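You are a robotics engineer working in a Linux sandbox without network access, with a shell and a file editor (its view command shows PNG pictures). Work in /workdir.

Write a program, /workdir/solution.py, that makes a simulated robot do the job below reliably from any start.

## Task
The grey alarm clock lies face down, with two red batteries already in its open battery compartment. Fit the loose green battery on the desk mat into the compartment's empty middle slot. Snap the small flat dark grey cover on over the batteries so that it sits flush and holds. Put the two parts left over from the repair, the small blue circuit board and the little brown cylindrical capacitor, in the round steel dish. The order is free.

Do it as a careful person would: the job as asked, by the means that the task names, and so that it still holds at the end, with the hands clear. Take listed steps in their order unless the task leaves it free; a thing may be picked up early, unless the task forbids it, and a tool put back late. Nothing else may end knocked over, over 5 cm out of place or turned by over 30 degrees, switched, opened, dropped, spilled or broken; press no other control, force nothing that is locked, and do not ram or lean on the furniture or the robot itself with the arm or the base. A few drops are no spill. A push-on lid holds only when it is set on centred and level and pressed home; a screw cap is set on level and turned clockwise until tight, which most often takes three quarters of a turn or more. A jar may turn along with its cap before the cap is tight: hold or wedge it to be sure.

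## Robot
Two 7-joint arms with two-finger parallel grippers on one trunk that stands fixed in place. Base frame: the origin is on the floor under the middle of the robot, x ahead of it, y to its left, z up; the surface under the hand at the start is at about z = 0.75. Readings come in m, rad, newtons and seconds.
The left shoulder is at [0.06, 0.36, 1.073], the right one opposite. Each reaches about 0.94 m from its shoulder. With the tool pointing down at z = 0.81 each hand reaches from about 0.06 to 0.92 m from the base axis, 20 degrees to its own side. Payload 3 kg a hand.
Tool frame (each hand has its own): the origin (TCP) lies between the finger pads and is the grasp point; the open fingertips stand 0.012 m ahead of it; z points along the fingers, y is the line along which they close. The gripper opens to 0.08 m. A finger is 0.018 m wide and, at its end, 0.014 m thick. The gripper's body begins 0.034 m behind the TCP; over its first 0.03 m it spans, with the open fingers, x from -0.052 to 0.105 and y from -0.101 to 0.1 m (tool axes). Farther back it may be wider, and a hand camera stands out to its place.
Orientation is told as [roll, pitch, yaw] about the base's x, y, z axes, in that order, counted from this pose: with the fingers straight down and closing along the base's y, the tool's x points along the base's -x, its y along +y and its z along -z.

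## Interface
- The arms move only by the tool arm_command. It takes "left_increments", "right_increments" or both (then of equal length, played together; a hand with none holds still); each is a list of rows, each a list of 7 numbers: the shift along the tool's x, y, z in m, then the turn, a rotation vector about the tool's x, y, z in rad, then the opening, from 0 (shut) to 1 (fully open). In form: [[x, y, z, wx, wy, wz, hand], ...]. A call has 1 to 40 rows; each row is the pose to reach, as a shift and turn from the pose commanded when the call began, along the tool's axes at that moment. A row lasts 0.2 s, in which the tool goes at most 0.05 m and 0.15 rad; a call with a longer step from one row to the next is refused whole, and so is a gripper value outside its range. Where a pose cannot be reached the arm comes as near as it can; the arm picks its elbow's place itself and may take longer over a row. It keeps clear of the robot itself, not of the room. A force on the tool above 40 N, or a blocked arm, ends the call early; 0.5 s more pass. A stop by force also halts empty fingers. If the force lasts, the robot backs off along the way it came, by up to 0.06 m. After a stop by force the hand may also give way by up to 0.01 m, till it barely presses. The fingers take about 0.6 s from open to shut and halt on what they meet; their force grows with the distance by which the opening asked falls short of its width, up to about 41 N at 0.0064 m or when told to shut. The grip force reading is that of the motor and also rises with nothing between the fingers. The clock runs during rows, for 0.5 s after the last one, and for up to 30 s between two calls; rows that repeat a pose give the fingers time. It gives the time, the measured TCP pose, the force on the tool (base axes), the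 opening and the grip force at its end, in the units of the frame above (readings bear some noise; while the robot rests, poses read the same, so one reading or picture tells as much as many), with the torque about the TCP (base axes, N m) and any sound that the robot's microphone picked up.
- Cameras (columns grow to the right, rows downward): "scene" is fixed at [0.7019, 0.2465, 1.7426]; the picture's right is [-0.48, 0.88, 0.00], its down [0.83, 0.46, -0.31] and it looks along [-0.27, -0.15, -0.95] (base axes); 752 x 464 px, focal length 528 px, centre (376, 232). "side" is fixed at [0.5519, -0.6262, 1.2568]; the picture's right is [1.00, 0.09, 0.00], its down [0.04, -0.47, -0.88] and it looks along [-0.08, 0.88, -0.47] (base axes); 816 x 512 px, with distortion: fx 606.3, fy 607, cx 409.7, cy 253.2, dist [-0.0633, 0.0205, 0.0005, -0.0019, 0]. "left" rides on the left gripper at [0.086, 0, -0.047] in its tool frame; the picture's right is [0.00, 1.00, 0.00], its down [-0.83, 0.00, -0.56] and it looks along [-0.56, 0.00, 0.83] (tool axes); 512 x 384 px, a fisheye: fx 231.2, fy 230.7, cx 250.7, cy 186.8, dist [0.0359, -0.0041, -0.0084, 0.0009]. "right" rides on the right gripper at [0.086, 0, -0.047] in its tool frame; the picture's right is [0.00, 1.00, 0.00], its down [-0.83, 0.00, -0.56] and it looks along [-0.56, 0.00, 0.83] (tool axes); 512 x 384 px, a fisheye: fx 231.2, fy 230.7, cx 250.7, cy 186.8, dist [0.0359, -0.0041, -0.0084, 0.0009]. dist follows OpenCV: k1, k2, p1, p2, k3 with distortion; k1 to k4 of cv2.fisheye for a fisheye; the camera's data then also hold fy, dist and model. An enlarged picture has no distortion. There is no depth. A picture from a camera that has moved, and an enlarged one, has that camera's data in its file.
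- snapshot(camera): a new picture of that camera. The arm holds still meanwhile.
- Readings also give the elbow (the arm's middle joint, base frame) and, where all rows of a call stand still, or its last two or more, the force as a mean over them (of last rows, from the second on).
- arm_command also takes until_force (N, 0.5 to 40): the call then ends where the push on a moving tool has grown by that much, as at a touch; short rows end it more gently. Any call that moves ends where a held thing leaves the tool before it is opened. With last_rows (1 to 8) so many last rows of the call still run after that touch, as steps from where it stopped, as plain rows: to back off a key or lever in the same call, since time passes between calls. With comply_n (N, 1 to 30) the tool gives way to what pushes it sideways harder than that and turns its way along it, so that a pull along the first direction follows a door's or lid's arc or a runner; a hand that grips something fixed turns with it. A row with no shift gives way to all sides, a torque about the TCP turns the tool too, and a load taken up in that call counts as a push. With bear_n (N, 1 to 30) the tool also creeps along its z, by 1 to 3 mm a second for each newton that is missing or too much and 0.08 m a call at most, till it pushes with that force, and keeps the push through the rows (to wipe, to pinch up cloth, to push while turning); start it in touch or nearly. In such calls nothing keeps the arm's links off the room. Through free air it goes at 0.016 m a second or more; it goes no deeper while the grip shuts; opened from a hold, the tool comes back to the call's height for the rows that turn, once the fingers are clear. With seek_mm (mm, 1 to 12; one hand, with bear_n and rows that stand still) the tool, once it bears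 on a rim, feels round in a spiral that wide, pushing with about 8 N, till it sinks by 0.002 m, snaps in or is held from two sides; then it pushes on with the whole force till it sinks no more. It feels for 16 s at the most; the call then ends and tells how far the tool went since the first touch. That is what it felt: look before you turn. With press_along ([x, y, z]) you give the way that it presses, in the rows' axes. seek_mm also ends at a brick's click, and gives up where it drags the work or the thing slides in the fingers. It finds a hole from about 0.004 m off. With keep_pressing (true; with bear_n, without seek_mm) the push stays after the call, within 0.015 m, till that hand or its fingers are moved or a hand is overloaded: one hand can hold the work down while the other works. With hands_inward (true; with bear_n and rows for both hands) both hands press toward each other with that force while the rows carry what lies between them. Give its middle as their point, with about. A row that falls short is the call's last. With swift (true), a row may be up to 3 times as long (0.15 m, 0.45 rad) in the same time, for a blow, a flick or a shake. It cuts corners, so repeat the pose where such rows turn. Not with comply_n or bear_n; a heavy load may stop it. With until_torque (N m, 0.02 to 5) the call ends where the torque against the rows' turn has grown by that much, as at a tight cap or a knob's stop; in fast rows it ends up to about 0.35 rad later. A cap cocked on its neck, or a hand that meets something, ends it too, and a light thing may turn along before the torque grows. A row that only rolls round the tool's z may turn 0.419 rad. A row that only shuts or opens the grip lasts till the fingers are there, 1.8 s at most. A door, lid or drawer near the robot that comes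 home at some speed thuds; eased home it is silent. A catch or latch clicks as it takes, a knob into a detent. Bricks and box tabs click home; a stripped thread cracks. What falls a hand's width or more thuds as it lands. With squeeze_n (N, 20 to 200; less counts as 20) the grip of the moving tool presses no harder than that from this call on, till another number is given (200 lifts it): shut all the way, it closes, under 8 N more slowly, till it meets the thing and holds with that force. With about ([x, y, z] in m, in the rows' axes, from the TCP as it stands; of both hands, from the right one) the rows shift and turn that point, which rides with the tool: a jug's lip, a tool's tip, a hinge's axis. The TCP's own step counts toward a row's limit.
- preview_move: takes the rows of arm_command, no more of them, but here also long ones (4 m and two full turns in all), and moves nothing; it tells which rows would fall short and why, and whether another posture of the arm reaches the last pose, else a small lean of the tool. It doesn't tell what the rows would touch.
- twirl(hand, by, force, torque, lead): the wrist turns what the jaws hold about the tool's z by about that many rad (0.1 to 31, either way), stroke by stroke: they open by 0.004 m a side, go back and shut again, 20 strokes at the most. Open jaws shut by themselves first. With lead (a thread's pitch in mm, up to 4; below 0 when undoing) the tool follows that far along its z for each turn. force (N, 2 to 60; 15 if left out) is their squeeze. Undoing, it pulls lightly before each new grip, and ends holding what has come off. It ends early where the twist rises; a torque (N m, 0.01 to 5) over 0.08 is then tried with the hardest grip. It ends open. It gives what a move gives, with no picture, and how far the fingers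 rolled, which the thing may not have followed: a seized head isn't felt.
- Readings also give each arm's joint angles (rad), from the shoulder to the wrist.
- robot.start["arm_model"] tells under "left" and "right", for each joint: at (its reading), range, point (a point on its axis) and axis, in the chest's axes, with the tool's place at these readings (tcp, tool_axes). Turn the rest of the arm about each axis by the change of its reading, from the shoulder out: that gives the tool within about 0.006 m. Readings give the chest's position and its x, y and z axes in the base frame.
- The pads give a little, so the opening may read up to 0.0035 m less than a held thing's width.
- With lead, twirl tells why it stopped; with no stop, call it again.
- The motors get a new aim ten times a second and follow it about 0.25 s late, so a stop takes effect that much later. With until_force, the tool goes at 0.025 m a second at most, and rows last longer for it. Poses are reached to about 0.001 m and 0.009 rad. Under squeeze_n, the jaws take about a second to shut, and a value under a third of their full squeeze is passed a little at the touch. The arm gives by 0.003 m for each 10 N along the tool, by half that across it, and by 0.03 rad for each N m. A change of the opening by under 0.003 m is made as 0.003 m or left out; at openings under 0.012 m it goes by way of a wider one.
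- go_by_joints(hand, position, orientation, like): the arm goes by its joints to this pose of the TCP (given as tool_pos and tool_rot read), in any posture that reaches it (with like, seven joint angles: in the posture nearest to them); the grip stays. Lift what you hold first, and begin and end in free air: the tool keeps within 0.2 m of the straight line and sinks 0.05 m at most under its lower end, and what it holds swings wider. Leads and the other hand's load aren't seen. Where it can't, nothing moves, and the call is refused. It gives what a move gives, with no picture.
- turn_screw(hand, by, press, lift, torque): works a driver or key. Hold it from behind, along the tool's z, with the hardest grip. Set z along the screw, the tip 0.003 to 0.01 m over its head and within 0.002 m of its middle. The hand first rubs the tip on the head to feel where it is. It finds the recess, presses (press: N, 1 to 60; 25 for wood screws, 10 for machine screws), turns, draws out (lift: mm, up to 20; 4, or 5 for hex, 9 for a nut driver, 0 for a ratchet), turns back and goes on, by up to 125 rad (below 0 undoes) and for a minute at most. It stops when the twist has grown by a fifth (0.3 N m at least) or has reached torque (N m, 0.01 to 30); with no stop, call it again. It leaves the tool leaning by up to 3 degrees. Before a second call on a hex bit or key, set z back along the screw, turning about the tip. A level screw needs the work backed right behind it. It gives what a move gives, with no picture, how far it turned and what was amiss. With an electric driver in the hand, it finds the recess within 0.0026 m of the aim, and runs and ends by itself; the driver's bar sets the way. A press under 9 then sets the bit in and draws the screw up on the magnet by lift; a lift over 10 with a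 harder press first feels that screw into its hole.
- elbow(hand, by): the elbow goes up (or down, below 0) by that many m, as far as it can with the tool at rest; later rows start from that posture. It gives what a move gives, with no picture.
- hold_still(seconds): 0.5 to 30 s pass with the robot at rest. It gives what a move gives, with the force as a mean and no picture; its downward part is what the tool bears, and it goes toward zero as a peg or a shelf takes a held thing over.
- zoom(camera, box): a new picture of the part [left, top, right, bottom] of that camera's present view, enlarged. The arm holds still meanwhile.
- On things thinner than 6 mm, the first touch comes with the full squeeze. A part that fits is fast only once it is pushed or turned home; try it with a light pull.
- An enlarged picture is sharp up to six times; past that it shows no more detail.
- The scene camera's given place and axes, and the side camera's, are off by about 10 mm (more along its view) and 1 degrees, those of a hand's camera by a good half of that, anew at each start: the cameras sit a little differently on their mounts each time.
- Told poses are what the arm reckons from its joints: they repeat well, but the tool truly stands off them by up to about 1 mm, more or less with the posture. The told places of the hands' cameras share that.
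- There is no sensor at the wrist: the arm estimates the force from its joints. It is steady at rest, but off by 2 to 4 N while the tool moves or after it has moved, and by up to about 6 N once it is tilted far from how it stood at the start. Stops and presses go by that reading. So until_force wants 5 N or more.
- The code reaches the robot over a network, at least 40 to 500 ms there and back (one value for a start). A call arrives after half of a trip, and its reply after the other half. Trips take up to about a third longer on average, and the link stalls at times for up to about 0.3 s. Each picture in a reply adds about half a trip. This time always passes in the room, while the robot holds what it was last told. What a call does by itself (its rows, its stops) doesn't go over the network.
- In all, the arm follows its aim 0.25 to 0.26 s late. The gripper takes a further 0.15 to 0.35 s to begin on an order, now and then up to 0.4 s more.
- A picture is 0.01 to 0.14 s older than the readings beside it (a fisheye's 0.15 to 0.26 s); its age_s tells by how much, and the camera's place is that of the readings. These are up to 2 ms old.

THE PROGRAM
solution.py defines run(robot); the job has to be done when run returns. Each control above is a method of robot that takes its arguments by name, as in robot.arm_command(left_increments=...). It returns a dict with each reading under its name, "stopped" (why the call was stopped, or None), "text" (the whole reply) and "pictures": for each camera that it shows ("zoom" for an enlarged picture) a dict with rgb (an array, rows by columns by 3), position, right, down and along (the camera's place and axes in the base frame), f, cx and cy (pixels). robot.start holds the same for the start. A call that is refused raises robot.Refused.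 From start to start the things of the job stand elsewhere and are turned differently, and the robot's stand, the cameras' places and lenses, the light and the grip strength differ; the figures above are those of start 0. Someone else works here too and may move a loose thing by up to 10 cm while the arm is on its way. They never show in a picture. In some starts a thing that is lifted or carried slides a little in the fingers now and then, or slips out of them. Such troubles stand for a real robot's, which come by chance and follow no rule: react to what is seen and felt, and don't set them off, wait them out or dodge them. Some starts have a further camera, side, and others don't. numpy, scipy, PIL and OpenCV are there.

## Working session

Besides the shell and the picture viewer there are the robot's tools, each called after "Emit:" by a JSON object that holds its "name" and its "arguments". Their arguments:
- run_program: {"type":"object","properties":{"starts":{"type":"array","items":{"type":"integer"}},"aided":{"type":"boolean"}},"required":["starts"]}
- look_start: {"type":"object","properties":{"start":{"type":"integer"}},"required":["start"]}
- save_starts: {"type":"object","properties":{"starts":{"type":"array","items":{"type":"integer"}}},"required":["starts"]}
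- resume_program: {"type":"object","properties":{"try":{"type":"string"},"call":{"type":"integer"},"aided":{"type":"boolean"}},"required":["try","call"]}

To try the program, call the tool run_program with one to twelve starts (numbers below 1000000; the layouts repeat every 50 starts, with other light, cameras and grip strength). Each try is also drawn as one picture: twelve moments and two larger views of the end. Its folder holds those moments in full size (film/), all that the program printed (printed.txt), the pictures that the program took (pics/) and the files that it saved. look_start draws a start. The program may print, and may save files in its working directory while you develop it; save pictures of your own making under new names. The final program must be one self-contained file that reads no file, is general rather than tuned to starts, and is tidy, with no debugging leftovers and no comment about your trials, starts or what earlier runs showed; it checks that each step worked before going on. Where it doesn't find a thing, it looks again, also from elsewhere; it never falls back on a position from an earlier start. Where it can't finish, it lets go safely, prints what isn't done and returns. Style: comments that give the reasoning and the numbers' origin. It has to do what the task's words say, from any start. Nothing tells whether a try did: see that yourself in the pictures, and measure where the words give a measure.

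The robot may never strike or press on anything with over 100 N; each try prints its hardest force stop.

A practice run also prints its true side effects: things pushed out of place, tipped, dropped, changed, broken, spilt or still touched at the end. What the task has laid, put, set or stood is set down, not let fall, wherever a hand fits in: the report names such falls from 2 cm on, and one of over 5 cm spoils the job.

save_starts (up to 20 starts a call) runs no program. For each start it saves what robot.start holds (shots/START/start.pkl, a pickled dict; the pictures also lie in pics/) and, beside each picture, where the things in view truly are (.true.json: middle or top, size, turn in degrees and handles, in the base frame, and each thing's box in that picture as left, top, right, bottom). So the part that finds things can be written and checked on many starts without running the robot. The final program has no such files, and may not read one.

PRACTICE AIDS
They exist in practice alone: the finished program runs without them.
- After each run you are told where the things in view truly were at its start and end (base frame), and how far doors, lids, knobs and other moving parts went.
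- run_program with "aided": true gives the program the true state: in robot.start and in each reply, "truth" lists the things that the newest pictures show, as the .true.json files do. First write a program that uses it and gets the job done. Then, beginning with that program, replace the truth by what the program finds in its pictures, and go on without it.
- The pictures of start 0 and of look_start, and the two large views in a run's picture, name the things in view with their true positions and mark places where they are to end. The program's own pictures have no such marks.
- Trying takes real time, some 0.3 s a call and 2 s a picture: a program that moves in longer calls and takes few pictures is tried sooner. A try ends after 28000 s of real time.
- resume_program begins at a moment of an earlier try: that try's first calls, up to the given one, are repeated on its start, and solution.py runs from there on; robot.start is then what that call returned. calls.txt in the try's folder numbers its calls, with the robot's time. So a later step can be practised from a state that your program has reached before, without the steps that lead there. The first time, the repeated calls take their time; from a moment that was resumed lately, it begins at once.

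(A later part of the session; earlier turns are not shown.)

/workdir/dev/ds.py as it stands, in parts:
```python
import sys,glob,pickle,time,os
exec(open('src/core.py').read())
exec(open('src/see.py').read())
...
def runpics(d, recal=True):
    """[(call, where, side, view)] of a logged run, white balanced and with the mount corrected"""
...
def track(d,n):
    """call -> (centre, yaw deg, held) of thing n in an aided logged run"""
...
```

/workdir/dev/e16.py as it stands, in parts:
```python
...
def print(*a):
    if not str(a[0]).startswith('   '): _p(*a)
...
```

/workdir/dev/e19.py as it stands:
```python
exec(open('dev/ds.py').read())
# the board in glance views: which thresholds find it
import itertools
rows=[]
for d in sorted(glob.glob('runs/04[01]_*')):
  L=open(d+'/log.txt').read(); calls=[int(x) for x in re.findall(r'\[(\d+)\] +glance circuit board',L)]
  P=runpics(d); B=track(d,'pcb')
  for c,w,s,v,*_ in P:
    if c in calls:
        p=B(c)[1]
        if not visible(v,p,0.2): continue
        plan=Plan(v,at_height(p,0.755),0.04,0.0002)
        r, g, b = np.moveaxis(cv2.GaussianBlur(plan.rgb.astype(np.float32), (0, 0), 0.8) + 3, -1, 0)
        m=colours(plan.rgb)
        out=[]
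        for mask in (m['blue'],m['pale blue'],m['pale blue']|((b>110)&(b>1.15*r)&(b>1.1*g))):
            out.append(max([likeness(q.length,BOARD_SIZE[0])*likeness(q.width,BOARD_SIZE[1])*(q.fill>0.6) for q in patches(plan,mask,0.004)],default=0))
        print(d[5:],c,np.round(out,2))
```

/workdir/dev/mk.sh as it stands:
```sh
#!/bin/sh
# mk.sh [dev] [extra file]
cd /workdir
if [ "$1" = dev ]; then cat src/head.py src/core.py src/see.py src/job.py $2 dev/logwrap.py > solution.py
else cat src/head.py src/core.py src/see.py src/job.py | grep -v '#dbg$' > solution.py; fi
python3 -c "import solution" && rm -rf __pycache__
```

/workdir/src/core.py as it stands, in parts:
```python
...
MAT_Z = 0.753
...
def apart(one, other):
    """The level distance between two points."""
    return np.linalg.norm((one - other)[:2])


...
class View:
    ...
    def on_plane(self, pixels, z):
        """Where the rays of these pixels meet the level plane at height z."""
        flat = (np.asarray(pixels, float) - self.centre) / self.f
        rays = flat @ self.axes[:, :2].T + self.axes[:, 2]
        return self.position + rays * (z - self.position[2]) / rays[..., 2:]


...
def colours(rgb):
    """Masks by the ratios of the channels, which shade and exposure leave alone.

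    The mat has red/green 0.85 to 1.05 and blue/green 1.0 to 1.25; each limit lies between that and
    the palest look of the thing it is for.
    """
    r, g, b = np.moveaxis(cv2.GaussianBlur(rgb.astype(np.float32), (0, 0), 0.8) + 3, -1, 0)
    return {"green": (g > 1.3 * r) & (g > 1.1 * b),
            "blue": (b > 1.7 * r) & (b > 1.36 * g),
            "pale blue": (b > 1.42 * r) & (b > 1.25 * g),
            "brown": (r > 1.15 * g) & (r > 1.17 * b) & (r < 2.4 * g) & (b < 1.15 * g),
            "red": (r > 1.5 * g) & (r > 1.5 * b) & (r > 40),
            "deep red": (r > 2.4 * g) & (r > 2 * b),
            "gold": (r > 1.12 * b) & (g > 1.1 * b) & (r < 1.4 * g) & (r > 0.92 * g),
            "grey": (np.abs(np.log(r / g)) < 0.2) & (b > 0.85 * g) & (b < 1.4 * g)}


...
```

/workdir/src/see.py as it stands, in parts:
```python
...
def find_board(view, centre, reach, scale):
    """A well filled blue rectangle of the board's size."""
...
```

```bash
cd /workdir; python3 - <<'E'
def sub(f,a,b):
    s=open(f).read(); assert s.count(a)==1,(f,a,s.count(a)); open(f,'w').write(s.replace(a,b))
sub('src/core.py','''            "pale blue": (b > 1.42 * r) & (b > 1.25 * g),
''','''            "pale blue": (b > 1.42 * r) & (b > 1.25 * g) | (b > 110) & (b > 1.17 * r) & (b > 1.11 * g),    # in glare
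''')
E
python3 dev/e19.py | awk '{print $2,$4}' | tr '\n' ';'; echo; python3 dev/ev2.py pcb; cat > dev/e23.py <<'E'
exec(open('dev/ds.py').read())
from multiprocessing import Pool
def job(d):
  cv2.setNumThreads(1); out=[]
  P=runpics(d); B=track(d,'pcb')
  for c,w,s,v,*_ in P:
    if v.position[2]>1.03 and 'calib' not in w:
        mid=v.on_plane(np.array(v.rgb.shape[1::-1])/2,MAT_Z); p=B(c)[1]
        for x in find_board(v,mid,0.25,0.0008):
            if apart(x.pos,p)>0.025: out.append((d[5:],c,s,np.round(x.pos,3),round(x.score,2)))
  return out
if __name__=='__main__':
    with Pool(2) as pool:
        for r in sum(pool.map(job,sorted(glob.glob('runs/04[01]_*'))),[]): print(r)
E
python3 dev/e23.py
```

```text
33 0.94;54 0.93;33 0.91;33 0.91;35 0.9;32 0.91;53 0.91;32 0.94;33 0.91;32 0.92;52 0.94;32 0.92;33 0.94;33 0.93;33 0.91;35 0.92;33 0.91;52 0.91;52 0.94;65 0.93;32 0.78;45 0.79;32 0.9;33 0.93;
pcb [(('close', 'hit'), 67), (('close', 'miss'), 8), (('glance', 'hit'), 12), (('obst', 'hit'), 21), (('wide', 'false'), 5), (('wide', 'hit'), 76)] 53
('close', 'hit') 67 score [0.82 0.83 0.89 0.98 0.99] err [0.8 1.9 2.5]
('glance', 'hit') 12 score [0.83 0.83 0.88 0.95 0.96] err [3.8 4.3 5.3]
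('obst', 'hit') 21 score [0.91 0.91 0.94 0.97 0.98] err [0.5 1.3 2. ]
('wide', 'false') 5 score [0.66 0.69 0.79 0.82 0.82] err [0. 0. 0.]
('wide', 'hit') 76 score [0.76 0.82 0.87 0.92 0.94] err [ 2.3  4.3 10.7]
('040_start2004', 3, 'right', array([ 0.386, -0.23 ,  0.755]), 0.59)
('041_start2007', 3, 'right', array([ 0.679, -0.023,  0.755]), 0.81)
('041_start2009', 3, 'right', array([ 0.661, -0.067,  0.755]), 0.87)
('041_start2027', 3, 'right', array([ 0.638, -0.08 ,  0.809]), 0.61)
```

```bash
cd /workdir; python3 - <<'E'
def sub(f,a,b):
    s=open(f).read(); assert s.count(a)==1,(f,a,s.count(a)); open(f,'w').write(s.replace(a,b))
sub('src/core.py',''' | (b > 110) & (b > 1.17 * r) & (b > 1.11 * g),    # in glare
''',''',
''')
E
grep -n '"pale blue":' src/core.py; python3 dev/e23.py; dev/mk.sh dev
```

```text
122:            "pale blue": (b > 1.42 * r) & (b > 1.25 * g),
```

Emit:
{"name": "run_program", "arguments": {"starts": [2029,2030,2031,2032,2033,2034,2035,2036,2037,2038], "aided": true}}

```text
start 2029: the program ran to its end; ended at 357 s after 235 calls; force stops 0; side effects: none; picture: runs/042_start2029/film.png
truly, at the start (base frame, m): small battery middle [0.478, -0.091, 0.758], turned 170.0 degrees; centre clock battery slot top [0.603, 0.225, 0.779], turned -95.0 degrees; alarm clock middle [0.605, 0.246, 0.772], turned -95.0 degrees; salvaged circuit board middle [0.491, -0.163, 0.757], turned -24.0 degrees; steel parts dish middle [0.641, -0.126, 0.774], turned -12.0 degrees; capacitor middle [0.501, -0.028, 0.759], turned -107.0 degrees; test lead plug middle [0.486, 0.29, 0.787], turned -5.0 degrees; test lead plug middle [0.485, 0.276, 0.787], turned -5.0 degrees; range dial middle [0.481, 0.325, 0.783], turned to 135.0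 degrees (shut 0.0, open 270.0); multimeter middle [0.481, 0.329, 0.766], turned -5.0 degrees; ribbon cable middle [0.567, 0.246, 0.777], its own corners [[0.564, 0.254, 0.762], [0.564, 0.237, 0.762], [0.577, 0.237, 0.788], [0.578, 0.254, 0.788]], 53% lying open; test probe middle [0.557, 0.321, 0.759], turned -88.0 degrees; small battery middle [0.591, 0.227, 0.785], turned -92.0 degrees; clock circuit board middle [0.549, 0.239, 0.757], turned -90.0 degrees; small battery middle [0.614, 0.224, 0.785], turned -92.0 degrees; space key middle [0.667, 0.325, 0.782], slid to -0.0 (shut 0.0, open 0.004)
truly, at the end (base frame, m): small battery middle [0.606, 0.224, 0.784], turned -94.0 degrees; centre clock battery slot top [0.606, 0.224, 0.779], turned -95.0 degrees; alarm clock middle [0.607, 0.244, 0.772], turned -95.0 degrees; salvaged circuit board middle [0.659, -0.125, 0.771], turned -83.0 degrees; steel parts dish middle [0.641, -0.126, 0.774], turned -12.0 degrees; capacitor middle [0.616, -0.139, 0.773], turned 97.0 degrees; fine brush middle [0.536, 0.505, 0.756], turned -22.0 degrees; range dial middle [0.481, 0.325, 0.783], turned to 135.0 degrees (shut 0.0, open 270.0); multimeter middle [0.481, 0.329, 0.766], turned -5.0 degrees; test lead plug middle [0.486, 0.29, 0.787], turned -5.0 degrees; test lead plug middle [0.485, 0.276, 0.787], turned -5.0 degrees; test probe middle [0.557, 0.321, 0.759], turned -88.0 degrees; phone middle [0.523, 0.649, 0.758], turned -70.0 degrees; ctrl key middle [0.671, 0.444, 0.782], slid to -0.0 (shut 0.0, open 0.004); phone charger middle [0.497, 0.739, 0.818], turned -90.0 degrees; sys key middle [0.67, 0.42, 0.782], slid to -0.0 (shut 0.0, open 0.004)
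truly, parts that move: range dial turns from 0 (shut) to 270 (open) degrees: 135 at the start, 135 to 135 on the way, 135 at the end; space key slides from 0 (shut) to 4 (open) mm: -0 at the start, -0 to -0 on the way, -0 at the end; menu mouse button slides from 0 (shut) to 1 (open) mm: -0 at the start, -0 to -0 on the way, -0 at the end; scroll wheel turns from 0 (shut) to 360 (open) degrees: -0 at the start, -0 to -0 on the way, -0 at the end; keypad enter key slides from 0 (shut) to 4 (open) mm: -0 at the start, -0 to -0 on the way, -0 at the end; monitor power button slides from 0 (shut) to 2 (open) mm: -0 at the start, -0 to -0 on the way, -0 at the end; keypad plus key slides from 0 (shut) to 4 (open) mm: -0 at the start, -0 to -0 on the way, -0 at the end; keypad minus key slides from 0 (shut) to 4 (open) mm: -0 at the start, -0 to -0 on the way, -0 at the end

start 2030: the program ran to its end; ended at 481 s after 327 calls; force stops 1, the hardest at 41 N; side effects: spare board is still touched; picture: runs/042_start2030/film.png
truly, at the start (base frame, m): small battery middle [0.511, -0.053, 0.758], turned 26.0 degrees; centre clock battery slot top [0.603, 0.225, 0.779], turned -95.0 degrees; alarm clock middle [0.605, 0.246, 0.772], turned -95.0 degrees; salvaged circuit board middle [0.489, -0.152, 0.757], turned -166.0 degrees; steel parts dish middle [0.68, -0.1, 0.774], turned -90.0 degrees; capacitor middle [0.561, -0.021, 0.759], turned -112.0 degrees; test lead plug middle [0.485, 0.276, 0.787], turned -5.0 degrees; test lead plug middle [0.486, 0.29, 0.787], turned -5.0 degrees; range dial middle [0.481, 0.325, 0.783], turned to 135.0 degrees (shut 0.0, open 270.0); ribbon cable middle [0.567, 0.246, 0.777], its own corners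 [[0.564, 0.254, 0.762], [0.564, 0.237, 0.762], [0.577, 0.237, 0.788], [0.578, 0.254, 0.788]], 53% lying open; small battery middle [0.591, 0.227, 0.785], turned -92.0 degrees; multimeter middle [0.481, 0.329, 0.766], turned -5.0 degrees; small battery middle [0.614, 0.224, 0.785], turned -92.0 degrees; clock circuit board middle [0.549, 0.239, 0.757], turned -90.0 degrees; test probe middle [0.557, 0.321, 0.759], turned -88.0 degrees; flat brush middle [0.579, 0.156, 0.774], turned 171.0 degrees
truly, at the end (base frame, m): small battery middle [0.609, 0.231, 0.784], turned -94.0 degrees; centre clock battery slot top [0.608, 0.231, 0.779], turned -94.0 degrees; alarm clock middle [0.61, 0.251, 0.772], turned -94.0 degrees; salvaged circuit board middle [0.362, -0.514, 1.066], turned -172.0 degrees; steel parts dish middle [0.68, -0.1, 0.774], turned -90.0 degrees; capacitor middle [0.708, -0.105, 0.773], turned 96.0 degrees; fine brush middle [0.536, 0.505, 0.756], turned -22.0 degrees; range dial middle [0.481, 0.325, 0.783], turned to 135.0 degrees (shut 0.0, open 270.0); multimeter middle [0.481, 0.329, 0.766], turned -5.0 degrees; test lead plug middle [0.486, 0.29, 0.787], turned -5.0 degrees; test lead plug middle [0.485, 0.276, 0.787], turned -5.0 degrees; test probe middle [0.557, 0.321, 0.759], turned -88.0 degrees; phone middle [0.523, 0.649, 0.758], turned -70.0 degrees; phone charger middle [0.497, 0.739, 0.818], turned -90.0 degrees; ctrl key middle [0.671, 0.444, 0.782], slid to -0.0 (shut 0.0, open 0.004); sys key middle [0.67, 0.42, 0.782], slid to -0.0 (shut 0.0, open 0.004)
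truly, parts that move: range dial turns from 0 (shut) to 270 (open) degrees: 135 at the start, 135 to 135 on the way, 135 at the end; menu mouse button slides from 0 (shut) to 1 (open) mm: -0 at the start, -0 to -0 on the way, -0 at the end; keypad enter key slides from 0 (shut) to 4 (open) mm: -0 at the start, -0 to -0 on the way, -0 at the end; scroll wheel turns from 0 (shut) to 360 (open) degrees: -0 at the start, -0 to -0 on the way, -0 at the end; monitor power button slides from 0 (shut) to 2 (open) mm: -0 at the start, -0 to -0 on the way, -0 at the end; keypad plus key slides from 0 (shut) to 4 (open) mm: -0 at the start, -0 to -0 on the way, -0 at the end; keypad minus key slides from 0 (shut) to 4 (open) mm: -0 at the start, -0 to -0 on the way, -0 at the end; keypad six key slides from 0 (shut) to 4 (open) mm: -0 at the start, -0 to -0 on the way, -0 at the end

start 2031: the program ran to its end; ended at 440 s after 271 calls; force stops 1, the hardest at 41 N; side effects: none; picture: runs/042_start2031/film.png
truly, at the start (base frame, m): small battery middle [0.423, -0.204, 0.758], turned -172.0 degrees; centre clock battery slot top [0.603, 0.175, 0.779], turned -95.0 degrees; alarm clock middle [0.605, 0.196, 0.772], turned -95.0 degrees; salvaged circuit board middle [0.564, -0.241, 0.757], turned 123.0 degrees; steel parts dish middle [0.711, -0.182, 0.774], turned 89.0 degrees; capacitor middle [0.483, -0.132, 0.759], turned 103.0 degrees; test lead plug middle [0.485, 0.227, 0.787], turned -5.0 degrees; test lead plug middle [0.486, 0.24, 0.787], turned -5.0 degrees; small battery middle [0.591, 0.177, 0.785], turned -92.0 degrees; ribbon cable middle [0.567, 0.196, 0.777], its own corners [[0.564, 0.204, 0.762], [0.564, 0.187, 0.762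], [0.577, 0.188, 0.788], [0.578, 0.205, 0.788]], 53% lying open; small battery middle [0.614, 0.175, 0.785], turned -92.0 degrees; range dial middle [0.481, 0.275, 0.783], turned to 135.0 degrees (shut 0.0, open 270.0); clock circuit board middle [0.549, 0.19, 0.757], turned -90.0 degrees; flat brush middle [0.579, 0.107, 0.774], turned 171.0 degrees; second alt key middle [0.665, 0.204, 0.782], slid to -0.0 (shut 0.0, open 0.004); multimeter middle [0.481, 0.279, 0.766], turned -5.0 degrees
truly, at the end (base frame, m): small battery middle [0.609, 0.172, 0.784], turned -94.0 degrees; centre clock battery slot top [0.609, 0.172, 0.779], turned -94.0 degrees; alarm clock middle [0.61, 0.192, 0.772], turned -94.0 degrees; salvaged circuit board middle [0.728, -0.182, 0.771], turned 90.0 degrees; steel parts dish middle [0.711, -0.182, 0.774], turned 89.0 degrees; capacitor middle [0.685, -0.175, 0.773], turned -90.0 degrees; fine brush middle [0.536, 0.455, 0.756], turned -22.0 degrees; phone charger middle [0.497, 0.69, 0.818], turned -90.0 degrees; phone middle [0.523, 0.6, 0.758], turned -70.0 degrees; lamp adaptor middle [0.531, 0.69, 0.822], turned -90.0 degrees; travel adaptor middle [0.449, 0.686, 0.798], turned -90.0 degrees; lamp lead middle [0.576, 0.685, 0.812]; range dial middle [0.481, 0.275, 0.783], turned to 135.0 degrees (shut 0.0, open 270.0); multimeter middle [0.481, 0.279, 0.766], turned -5.0 degrees; test lead plug middle [0.486, 0.24, 0.787], turned -5.0 degrees; ctrl key middle [0.672, 0.394, 0.782], slid to -0.0 (shut 0.0, open 0.004)
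truly, parts that move: range dial turns from 0 (shut) to 270 (open) degrees: 135 at the start, 135 to 135 on the way, 135 at the end; second alt key slides from 0 (shut) to 4 (open) mm: -0 at the start, -0 to -0 on the way, -0 at the end; menu mouse button slides from 0 (shut) to 1 (open) mm: -0 at the start, -0 to -0 on the way, -0 at the end; scroll wheel turns from 0 (shut) to 360 (open) degrees: -0 at the start, -0 to -0 on the way, -0 at the end; keypad enter key slides from 0 (shut) to 4 (open) mm: -0 at the start, -0 to -0 on the way, -0 at the end; keypad period key slides from 0 (shut) to 4 (open) mm: -0 at the start, -0 to -0 on the way, -0 at the end; main mouse button slides from 0 (shut) to 1 (open) mm: -0 at the start, -0 to -0 on the way, -0 at the end; monitor power button slides from 0 (shut) to 2 (open) mm: -0 at the start, -0 to -0 on the way, -0 at the end

start 2032: the program ran to its end; ended at 374 s after 238 calls; force stops 0; side effects: none; picture: runs/042_start2032/film.png
truly, at the start (base frame, m): small battery middle [0.443, -0.161, 0.758], turned -127.0 degrees; centre clock battery slot top [0.603, 0.225, 0.779], turned -95.0 degrees; alarm clock middle [0.605, 0.246, 0.772], turned -95.0 degrees; salvaged circuit board middle [0.536, -0.202, 0.757], turned -141.0 degrees; steel parts dish middle [0.691, -0.098, 0.774], turned -92.0 degrees; capacitor middle [0.572, -0.076, 0.759], turned -135.0 degrees; space key middle [0.667, 0.325, 0.782], slid to -0.0 (shut 0.0, open 0.004); b key middle [0.686, 0.327, 0.782], slid to -0.0 (shut 0.0, open 0.004); n key middle [0.686, 0.308, 0.782], slid to -0.0 (shut 0.0, open 0.004); v key middle [0.687, 0.346, 0.782], slid to -0.0 (shut 0.0, open 0.004); m key middle [0.685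, 0.289, 0.782], slid to -0.0 (shut 0.0, open 0.004); c key middle [0.687, 0.365, 0.782], slid to -0.0 (shut 0.0, open 0.004); second alt key middle [0.665, 0.254, 0.782], slid to -0.0 (shut 0.0, open 0.004); alt key middle [0.669, 0.397, 0.782], slid to -0.0 (shut 0.0, open 0.004); comma key middle [0.684, 0.27, 0.782], slid to -0.0 (shut 0.0, open 0.004); h key middle [0.705, 0.317, 0.782], slid to -0.0 (shut 0.0, open 0.004)
truly, at the end (base frame, m): small battery middle [0.607, 0.229, 0.784], turned -94.0 degrees; centre clock battery slot top [0.607, 0.229, 0.779], turned -94.0 degrees; alarm clock middle [0.609, 0.25, 0.772], turned -94.0 degrees; salvaged circuit board middle [0.708, -0.097, 0.771], turned 98.0 degrees; steel parts dish middle [0.691, -0.098, 0.774], turned -92.0 degrees; capacitor middle [0.665, -0.112, 0.773], turned 97.0 degrees; range dial middle [0.481, 0.325, 0.783], turned to 135.0 degrees (shut 0.0, open 270.0); fine brush middle [0.536, 0.505, 0.756], turned -22.0 degrees; multimeter middle [0.481, 0.329, 0.766], turned -5.0 degrees; test lead plug middle [0.486, 0.29, 0.787], turned -5.0 degrees; test lead plug middle [0.485, 0.277, 0.787], turned -5.0 degrees; test probe middle [0.557, 0.321, 0.759], turned -88.0 degrees; phone middle [0.523, 0.65, 0.758], turned -70.0 degrees; computer power button middle [0.705, -0.503, 1.121], slid to -0.0 (shut 0.0, open 0.002); ctrl key middle [0.671, 0.444, 0.782], slid to -0.0 (shut 0.0, open 0.004); sys key middle [0.67, 0.421, 0.782], slid to -0.0 (shut 0.0, open 0.004)
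truly, parts that move: space key slides from 0 (shut) to 4 (open) mm: -0 at the start, -0 to -0 on the way, -0 at the end; b key slides from 0 (shut) to 4 (open) mm: -0 at the start, -0 to -0 on the way, -0 at the end; n key slides from 0 (shut) to 4 (open) mm: -0 at the start, -0 to -0 on the way, -0 at the end; v key slides from 0 (shut) to 4 (open) mm: -0 at the start, -0 to -0 on the way, -0 at the end; m key slides from 0 (shut) to 4 (open) mm: -0 at the start, -0 to -0 on the way, -0 at the end; c key slides from 0 (shut) to 4 (open) mm: -0 at the start, -0 to -0 on the way, -0 at the end; second alt key slides from 0 (shut) to 4 (open) mm: -0 at the start, -0 to -0 on the way, -0 at the end; alt key slides from 0 (shut) to 4 (open) mm: -0 at the start, -0 to -0 on the way, -0 at the end

start 2033: the program ran to its end; ended at 402 s after 242 calls; force stops 0; side effects: none; picture: runs/042_start2033/film.png
truly, at the start (base frame, m): small battery middle [0.536, -0.154, 0.758], turned 58.0 degrees; centre clock battery slot top [0.603, 0.275, 0.779], turned -95.0 degrees; alarm clock middle [0.605, 0.296, 0.772], turned -95.0 degrees; salvaged circuit board middle [0.48, -0.144, 0.757], turned 98.0 degrees; steel parts dish middle [0.682, -0.096, 0.774], turned -132.0 degrees; capacitor middle [0.519, -0.007, 0.759], turned 177.0 degrees; computer power button middle [0.705, -0.453, 1.121], slid to -0.0 (shut 0.0, open 0.002); test lead plug middle [0.486, 0.34, 0.787], turned -5.0 degrees; small battery middle [0.591, 0.277, 0.785], turned -92.0 degrees; test lead plug middle [0.485, 0.326, 0.787], turned -5.0 degrees; small battery middle [0.614, 0.274, 0.785], turned -92.0 degrees; ribbon cable middle [0.567, 0.296, 0.777], its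 own corners [[0.564, 0.304, 0.762], [0.564, 0.287, 0.762], [0.577, 0.287, 0.788], [0.578, 0.304, 0.788]], 53% lying open; range dial middle [0.481, 0.375, 0.783], turned to 135.0 degrees (shut 0.0, open 270.0); plastic jug middle [0.634, -0.313, 0.818], turned -10.0 degrees; second alt key middle [0.665, 0.304, 0.782], slid to -0.0 (shut 0.0, open 0.004); space key middle [0.667, 0.375, 0.782], slid to -0.0 (shut 0.0, open 0.004)
truly, at the end (base frame, m): small battery middle [0.606, 0.282, 0.784], turned -95.0 degrees; centre clock battery slot top [0.606, 0.282, 0.779], turned -95.0 degrees; alarm clock middle [0.608, 0.302, 0.772], turned -95.0 degrees; salvaged circuit board middle [0.699, -0.093, 0.771], turned -82.0 degrees; steel parts dish middle [0.682, -0.096, 0.774], turned -132.0 degrees; capacitor middle [0.658, -0.107, 0.773], turned 98.0 degrees; range dial middle [0.481, 0.375, 0.783], turned to 135.0 degrees (shut 0.0, open 270.0); test lead plug middle [0.486, 0.34, 0.787], turned -5.0 degrees; multimeter middle [0.481, 0.379, 0.766], turned -5.0 degrees; test lead plug middle [0.485, 0.326, 0.787], turned -5.0 degrees; fine brush middle [0.536, 0.555, 0.756], turned -22.0 degrees; test probe middle [0.557, 0.371, 0.759], turned -88.0 degrees; ribbon cable middle [0.569, 0.302, 0.778], its own corners [[0.564, 0.311, 0.762], [0.565, 0.294, 0.762], [0.58, 0.294, 0.788], [0.581, 0.311, 0.788]], 60% lying open; sys key middle [0.67, 0.47, 0.782], slid to -0.0 (shut 0.0, open 0.004); ctrl key middle [0.671, 0.494, 0.782], slid to -0.0 (shut 0.0, open 0.004); alt key middle [0.669, 0.447, 0.782], slid to -0.0 (shut 0.0, open 0.004)
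truly, parts that move: computer power button slides from 0 (shut) to 2 (open) mm: -0 at the start, -0 to -0 on the way, -0 at the end; range dial turns from 0 (shut) to 270 (open) degrees: 135 at the start, 135 to 135 on the way, 135 at the end; second alt key slides from 0 (shut) to 4 (open) mm: -0 at the start, -0 to -0 on the way, -0 at the end; space key slides from 0 (shut) to 4 (open) mm: -0 at the start, -0 to -0 on the way, -0 at the end; sys key slides from 0 (shut) to 4 (open) mm: -0 at the start, -0 to -0 on the way, -0 at the end; ctrl key slides from 0 (shut) to 4 (open) mm: -0 at the start, -0 to -0 on the way, -0 at the end; monitor power button slides from 0 (shut) to 2 (open) mm: -0 at the start, -0 to -0 on the way, -0 at the end; keypad plus key slides from 0 (shut) to 4 (open) mm: -0 at the start, -0 to -0 on the way, -0 at the end

start 2034: the program ran to its end; ended at 440 s after 285 calls; force stops 0; side effects: none; picture: runs/042_start2034/film.png
truly, at the start (base frame, m): small battery middle [0.581, -0.099, 0.758], turned -80.0 degrees; centre clock battery slot top [0.603, 0.175, 0.779], turned -95.0 degrees; alarm clock middle [0.605, 0.196, 0.772], turned -95.0 degrees; salvaged circuit board middle [0.54, -0.205, 0.757], turned -131.0 degrees; steel parts dish middle [0.68, -0.15, 0.774], turned -90.0 degrees; capacitor middle [0.525, -0.057, 0.759], turned 61.0 degrees; menu mouse button middle [0.585, -0.006, 0.775], slid to -0.0 (shut 0.0, open 0.001); scroll wheel middle [0.581, 0.01, 0.777], turned to -0.0 degrees (shut 0.0, open 360.0); computer mouse middle [0.547, 0.011, 0.773], turned -91.0 degrees; main mouse button middle [0.586, 0.026, 0.775], slid to -0.0 (shut 0.0, open 0.001); test lead plug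 middle [0.486, 0.24, 0.787], turned -5.0 degrees; test lead plug middle [0.485, 0.226, 0.787], turned -5.0 degrees; keypad enter key middle [0.668, -0.013, 0.782], slid to -0.0 (shut 0.0, open 0.004); range dial middle [0.481, 0.275, 0.783], turned to 135.0 degrees (shut 0.0, open 270.0); keypad period key middle [0.659, 0.006, 0.782], slid to -0.0 (shut 0.0, open 0.004); ribbon cable middle [0.567, 0.196, 0.777], its own corners [[0.564, 0.204, 0.762], [0.564, 0.187, 0.762], [0.577, 0.187, 0.788], [0.578, 0.204, 0.788]], 53% lying open
truly, at the end (base frame, m): small battery middle [0.606, 0.172, 0.784], turned -95.0 degrees; centre clock battery slot top [0.607, 0.172, 0.779], turned -95.0 degrees; alarm clock middle [0.609, 0.193, 0.772], turned -95.0 degrees; salvaged circuit board middle [0.695, -0.149, 0.771], turned 94.0 degrees; steel parts dish middle [0.68, -0.15, 0.774], turned -90.0 degrees; capacitor middle [0.652, -0.144, 0.773], turned -87.0 degrees; fine brush middle [0.536, 0.455, 0.756], turned -22.0 degrees; phone charger middle [0.497, 0.689, 0.818], turned -90.0 degrees; phone middle [0.523, 0.599, 0.758], turned -70.0 degrees; lamp adaptor middle [0.531, 0.689, 0.822], turned -90.0 degrees; travel adaptor middle [0.449, 0.686, 0.798], turned -90.0 degrees; range dial middle [0.481, 0.275, 0.783], turned to 135.0 degrees (shut 0.0, open 270.0); lamp lead middle [0.576, 0.685, 0.812]; multimeter middle [0.481, 0.279, 0.766], turned -5.0 degrees; test lead plug middle [0.486, 0.24, 0.787], turned -5.0 degrees; ctrl key middle [0.671, 0.394, 0.782], slid to -0.0 (shut 0.0, open 0.004)
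truly, parts that move: menu mouse button slides from 0 (shut) to 1 (open) mm: -0 at the start, -0 to -0 on the way, -0 at the end; scroll wheel turns from 0 (shut) to 360 (open) degrees: -0 at the start, -0 to -0 on the way, -0 at the end; main mouse button slides from 0 (shut) to 1 (open) mm: -0 at the start, -0 to -0 on the way, -0 at the end; keypad enter key slides from 0 (shut) to 4 (open) mm: -0 at the start, -0 to -0 on the way, -0 at the end; range dial turns from 0 (shut) to 270 (open) degrees: 135 at the start, 135 to 135 on the way, 135 at the end; keypad period key slides from 0 (shut) to 4 (open) mm: -0 at the start, -0 to -0 on the way, -0 at the end; keypad three key slides from 0 (shut) to 4 (open) mm: -0 at the start, -0 to -0 on the way, -0 at the end; monitor power button slides from 0 (shut) to 2 (open) mm: -0 at the start, -0 to -0 on the way, -0 at the end

start 2035: the program ran to its end; ended at 385 s after 240 calls; force stops 0; side effects: none; picture: runs/042_start2035/film.png
truly, at the start (base frame, m): small battery middle [0.496, -0.171, 0.758], turned -99.0 degrees; centre clock battery slot top [0.653, 0.175, 0.779], turned -95.0 degrees; alarm clock middle [0.655, 0.196, 0.772], turned -95.0 degrees; salvaged circuit board middle [0.581, -0.254, 0.757], turned -105.0 degrees; steel parts dish middle [0.716, -0.161, 0.774], turned -76.0 degrees; capacitor middle [0.56, -0.071, 0.759], turned -13.0 degrees; test lead plug middle [0.535, 0.226, 0.787], turned -5.0 degrees; test lead plug middle [0.536, 0.24, 0.787], turned -5.0 degrees; range dial middle [0.531, 0.275, 0.783], turned to 135.0 degrees (shut 0.0, open 270.0); ribbon cable middle [0.617, 0.196, 0.777], its own corners [[0.614, 0.204, 0.762], [0.614, 0.187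, 0.762], [0.627, 0.187, 0.788], [0.628, 0.204, 0.788]], 53% lying open; small battery middle [0.641, 0.177, 0.785], turned -92.0 degrees; multimeter middle [0.531, 0.279, 0.766], turned -5.0 degrees; small battery middle [0.664, 0.174, 0.785], turned -92.0 degrees; clock circuit board middle [0.599, 0.189, 0.757], turned -90.0 degrees; flat brush middle [0.629, 0.106, 0.774], turned 171.0 degrees; test probe middle [0.607, 0.271, 0.759], turned -88.0 degrees
truly, at the end (base frame, m): small battery middle [0.657, 0.177, 0.784], turned -95.0 degrees; centre clock battery slot top [0.656, 0.177, 0.779], turned -95.0 degrees; alarm clock middle [0.658, 0.198, 0.772], turned -95.0 degrees; salvaged circuit board middle [0.733, -0.162, 0.771], turned 92.0 degrees; steel parts dish middle [0.716, -0.161, 0.774], turned -76.0 degrees; capacitor middle [0.688, -0.154, 0.773], turned -88.0 degrees; phone charger middle [0.547, 0.689, 0.818], turned -90.0 degrees; fine brush middle [0.586, 0.455, 0.756], turned -22.0 degrees; travel adaptor middle [0.499, 0.686, 0.798], turned -90.0 degrees; phone middle [0.573, 0.599, 0.758], turned -70.0 degrees; lamp adaptor middle [0.581, 0.689, 0.822], turned -90.0 degrees; range dial middle [0.531, 0.275, 0.783], turned to 135.0 degrees (shut 0.0, open 270.0); multimeter middle [0.531, 0.279, 0.766], turned -5.0 degrees; lamp lead middle [0.626, 0.685, 0.812]; test lead plug middle [0.536, 0.24, 0.787], turned -5.0 degrees; test lead plug middle [0.535, 0.226, 0.787], turned -5.0 degrees
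truly, parts that move: range dial turns from 0 (shut) to 270 (open) degrees: 135 at the start, 135 to 135 on the way, 135 at the end; menu mouse button slides from 0 (shut) to 1 (open) mm: -0 at the start, -0 to -0 on the way, -0 at the end; scroll wheel turns from 0 (shut) to 360 (open) degrees: -0 at the start, -0 to -0 on the way, -0 at the end; main mouse button slides from 0 (shut) to 1 (open) mm: -0 at the start, -0 to -0 on the way, -0 at the end; keypad enter key slides from 0 (shut) to 4 (open) mm: -0 at the start, -0 to -0 on the way, -0 at the end; back thumb button slides from 0 (shut) to 1 (open) mm: -0 at the start, -0 to -0 on the way, -0 at the end; forward thumb button slides from 0 (shut) to 1 (open) mm: -0 at the start, -0 to -0 on the way, -0 at the end; monitor power button slides from 0 (shut) to 2 (open) mm: -0 at the start, -0 to -0 on the way, -0 at the end

start 2036: the program ran to its end; ended at 470 s after 273 calls; force stops 0; side effects: none; picture: runs/042_start2036/film.png
truly, at the start (base frame, m): small battery middle [0.48, -0.209, 0.758], turned 74.0 degrees; centre clock battery slot top [0.603, 0.175, 0.779], turned -95.0 degrees; alarm clock middle [0.605, 0.196, 0.772], turned -95.0 degrees; salvaged circuit board middle [0.55, -0.23, 0.757], turned -55.0 degrees; steel parts dish middle [0.695, -0.173, 0.774], turned -20.0 degrees; capacitor middle [0.562, -0.147, 0.759], turned 142.0 degrees; test lead plug middle [0.485, 0.226, 0.787], turned -5.0 degrees; test lead plug middle [0.486, 0.24, 0.787], turned -5.0 degrees; plastic jug middle [0.634, -0.413, 0.818], turned -10.0 degrees; small battery middle [0.591, 0.177, 0.785], turned -92.0 degrees; ribbon cable middle [0.567, 0.196, 0.777], its own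 corners [[0.564, 0.204, 0.762], [0.564, 0.187, 0.762], [0.577, 0.187, 0.788], [0.578, 0.204, 0.788]], 53% lying open; small battery middle [0.614, 0.174, 0.785], turned -92.0 degrees; range dial middle [0.481, 0.275, 0.783], turned to 135.0 degrees (shut 0.0, open 270.0); flat brush middle [0.579, 0.106, 0.774], turned 171.0 degrees; test probe middle [0.473, 0.101, 0.759], turned 79.0 degrees; clock circuit board middle [0.549, 0.189, 0.757], turned -90.0 degrees
truly, at the end (base frame, m): small battery middle [0.606, 0.176, 0.784], turned -94.0 degrees; centre clock battery slot top [0.607, 0.176, 0.779], turned -94.0 degrees; alarm clock middle [0.608, 0.196, 0.772], turned -94.0 degrees; salvaged circuit board middle [0.713, -0.174, 0.771], turned 179.0 degrees; steel parts dish middle [0.695, -0.173, 0.774], turned -20.0 degrees; capacitor middle [0.667, -0.185, 0.773], turned 91.0 degrees; fine brush middle [0.536, 0.455, 0.756], turned -22.0 degrees; phone charger middle [0.497, 0.689, 0.818], turned -90.0 degrees; phone middle [0.523, 0.599, 0.758], turned -70.0 degrees; lamp adaptor middle [0.531, 0.689, 0.822], turned -90.0 degrees; travel adaptor middle [0.449, 0.686, 0.798], turned -90.0 degrees; lamp lead middle [0.576, 0.685, 0.812]; range dial middle [0.481, 0.275, 0.783], turned to 135.0 degrees (shut 0.0, open 270.0); multimeter middle [0.481, 0.279, 0.766], turned -5.0 degrees; ctrl key middle [0.671, 0.394, 0.782], slid to -0.0 (shut 0.0, open 0.004); test lead plug middle [0.486, 0.24, 0.787], turned -5.0 degrees
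truly, parts that move: range dial turns from 0 (shut) to 270 (open) degrees: 135 at the start, 135 to 135 on the way, 135 at the end; menu mouse button slides from 0 (shut) to 1 (open) mm: -0 at the start, -0 to -0 on the way, -0 at the end; scroll wheel turns from 0 (shut) to 360 (open) degrees: -0 at the start, -0 to -0 on the way, -0 at the end; keypad enter key slides from 0 (shut) to 4 (open) mm: -0 at the start, -0 to -0 on the way, -0 at the end; keypad period key slides from 0 (shut) to 4 (open) mm: -0 at the start, -0 to -0 on the way, -0 at the end; main mouse button slides from 0 (shut) to 1 (open) mm: -0 at the start, -0 to -0 on the way, -0 at the end; monitor power button slides from 0 (shut) to 2 (open) mm: -0 at the start, -0 to -0 on the way, -0 at the end; keypad plus key slides from 0 (shut) to 4 (open) mm: -0 at the start, -0 to -0 on the way, -0 at the end

start 2037: the program ran to its end; ended at 475 s after 266 calls; force stops 0; side effects: none; picture: runs/042_start2037/film.png
truly, at the start (base frame, m): small battery middle [0.512, -0.192, 0.758], turned -130.0 degrees; centre clock battery slot top [0.603, 0.225, 0.779], turned -95.0 degrees; alarm clock middle [0.605, 0.246, 0.772], turned -95.0 degrees; salvaged circuit board middle [0.441, -0.157, 0.757], turned 91.0 degrees; steel parts dish middle [0.668, -0.142, 0.774], turned -113.0 degrees; capacitor middle [0.526, -0.05, 0.759], turned -79.0 degrees; space key middle [0.667, 0.325, 0.782], slid to -0.0 (shut 0.0, open 0.004); small battery middle [0.591, 0.227, 0.785], turned -92.0 degrees; test lead plug middle [0.486, 0.29, 0.787], turned -5.0 degrees; b key middle [0.686, 0.327, 0.782], slid to -0.0 (shut 0.0, open 0.004); n key middle [0.686, 0.308, 0.782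], slid to -0.0 (shut 0.0, open 0.004); v key middle [0.687, 0.346, 0.782], slid to -0.0 (shut 0.0, open 0.004); small battery middle [0.614, 0.224, 0.785], turned -92.0 degrees; test lead plug middle [0.485, 0.276, 0.787], turned -5.0 degrees; ribbon cable middle [0.567, 0.246, 0.777], its own corners [[0.564, 0.254, 0.762], [0.564, 0.237, 0.762], [0.577, 0.237, 0.788], [0.578, 0.254, 0.788]], 53% lying open; m key middle [0.685, 0.289, 0.782], slid to -0.0 (shut 0.0, open 0.004)
truly, at the end (base frame, m): small battery middle [0.607, 0.226, 0.784], turned -94.0 degrees; centre clock battery slot top [0.607, 0.226, 0.779], turned -94.0 degrees; alarm clock middle [0.608, 0.247, 0.772], turned -94.0 degrees; salvaged circuit board middle [0.685, -0.057, 0.771], turned -79.0 degrees; steel parts dish middle [0.668, -0.058, 0.774], turned -117.0 degrees; capacitor middle [0.644, -0.071, 0.773], turned 101.0 degrees; range dial middle [0.481, 0.325, 0.783], turned to 135.0 degrees (shut 0.0, open 270.0); fine brush middle [0.536, 0.505, 0.756], turned -22.0 degrees; multimeter middle [0.481, 0.329, 0.766], turned -5.0 degrees; test lead plug middle [0.486, 0.29, 0.787], turned -5.0 degrees; test lead plug middle [0.485, 0.276, 0.787], turned -5.0 degrees; test probe middle [0.557, 0.321, 0.759], turned -88.0 degrees; phone middle [0.523, 0.649, 0.758], turned -70.0 degrees; ctrl key middle [0.671, 0.444, 0.782], slid to -0.0 (shut 0.0, open 0.004); computer power button middle [0.705, -0.503, 1.121], slid to -0.0 (shut 0.0, open 0.002); phone charger middle [0.497, 0.739, 0.818], turned -90.0 degrees
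truly, parts that move: space key slides from 0 (shut) to 4 (open) mm: -0 at the start, -0 to -0 on the way, -0 at the end; b key slides from 0 (shut) to 4 (open) mm: -0 at the start, -0 to -0 on the way, -0 at the end; n key slides from 0 (shut) to 4 (open) mm: -0 at the start, -0 to -0 on the way, -0 at the end; v key slides from 0 (shut) to 4 (open) mm: -0 at the start, -0 to -0 on the way, -0 at the end; m key slides from 0 (shut) to 4 (open) mm: -0 at the start, -0 to -0 on the way, -0 at the end; range dial turns from 0 (shut) to 270 (open) degrees: 135 at the start, 135 to 135 on the way, 135 at the end; menu mouse button slides from 0 (shut) to 1 (open) mm: -0 at the start, -0 to -0 on the way, -0 at the end; scroll wheel turns from 0 (shut) to 360 (open) degrees: -0 at the start, -0 to -0 on the way, -0 at the end

start 2038: the program ran to its end; ended at 460 s after 238 calls; force stops 0; side effects: none; picture: runs/042_start2038/film.png
truly, at the start (base frame, m): small battery middle [0.48, -0.039, 0.758], turned 155.0 degrees; centre clock battery slot top [0.653, 0.275, 0.779], turned -95.0 degrees; alarm clock middle [0.655, 0.296, 0.772], turned -95.0 degrees; salvaged circuit board middle [0.551, -0.141, 0.757], turned -152.0 degrees; steel parts dish middle [0.681, -0.048, 0.774], turned -177.0 degrees; capacitor middle [0.567, -0.009, 0.759], turned 110.0 degrees; range dial middle [0.531, 0.375, 0.783], turned to 135.0 degrees (shut 0.0, open 270.0); test lead plug middle [0.536, 0.34, 0.787], turned -5.0 degrees; test lead plug middle [0.535, 0.326, 0.787], turned -5.0 degrees; multimeter middle [0.531, 0.379, 0.766], turned -5.0 degrees; test probe middle [0.607, 0.371, 0.759], turned -88.0 degrees; ribbon cable middle [0.617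, 0.296, 0.777], its own corners [[0.614, 0.304, 0.762], [0.614, 0.287, 0.762], [0.627, 0.287, 0.788], [0.628, 0.304, 0.788]], 53% lying open; small battery middle [0.641, 0.277, 0.785], turned -92.0 degrees; battery cover middle [0.65, 0.47, 0.755], turned -90.0 degrees; clock circuit board middle [0.599, 0.289, 0.757], turned -90.0 degrees; small battery middle [0.664, 0.274, 0.785], turned -92.0 degrees
truly, at the end (base frame, m): small battery middle [0.653, 0.272, 0.784], turned -96.0 degrees; centre clock battery slot top [0.654, 0.272, 0.779], turned -96.0 degrees; alarm clock middle [0.656, 0.293, 0.772], turned -96.0 degrees; salvaged circuit board middle [0.697, -0.044, 0.771], turned 102.0 degrees; steel parts dish middle [0.681, -0.048, 0.774], turned -177.0 degrees; capacitor middle [0.653, -0.043, 0.773], turned -78.0 degrees; range dial middle [0.531, 0.375, 0.783], turned to 135.0 degrees (shut 0.0, open 270.0); test lead plug middle [0.536, 0.34, 0.787], turned -5.0 degrees; multimeter middle [0.531, 0.379, 0.766], turned -5.0 degrees; test lead plug middle [0.535, 0.326, 0.787], turned -5.0 degrees; fine brush middle [0.586, 0.555, 0.756], turned -22.0 degrees; test probe middle [0.607, 0.371, 0.759], turned -88.0 degrees; test lead middle [0.475, 0.449, 0.694]; ribbon cable middle [0.618, 0.294, 0.778], its own corners [[0.616, 0.302, 0.762], [0.615, 0.285, 0.762], [0.628, 0.285, 0.788], [0.629, 0.302, 0.788]], 51% lying open; sys key middle [0.72, 0.47, 0.782], slid to -0.0 (shut 0.0, open 0.004); ctrl key middle [0.721, 0.494, 0.782], slid to -0.0 (shut 0.0, open 0.004)
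truly, parts that move: range dial turns from 0 (shut) to 270 (open) degrees: 135 at the start, 135 to 135 on the way, 135 at the end; monitor power button slides from 0 (shut) to 2 (open) mm: -0 at the start, -0 to -0 on the way, -0 at the end; keypad enter key slides from 0 (shut) to 4 (open) mm: -0 at the start, -0 to -0 on the way, -0 at the end; keypad plus key slides from 0 (shut) to 4 (open) mm: -0 at the start, -0 to -0 on the way, -0 at the end; menu mouse button slides from 0 (shut) to 1 (open) mm: -0 at the start, -0 to -0 on the way, -0 at the end; scroll wheel turns from 0 (shut) to 360 (open) degrees: -0 at the start, -0 to -0 on the way, -0 at the end; main mouse button slides from 0 (shut) to 1 (open) mm: -0 at the start, -0 to -0 on the way, -0 at the end; back thumb button slides from 0 (shut) to 1 (open) mm: -0 at the start, -0 to -0 on the way, -0 at the end
```

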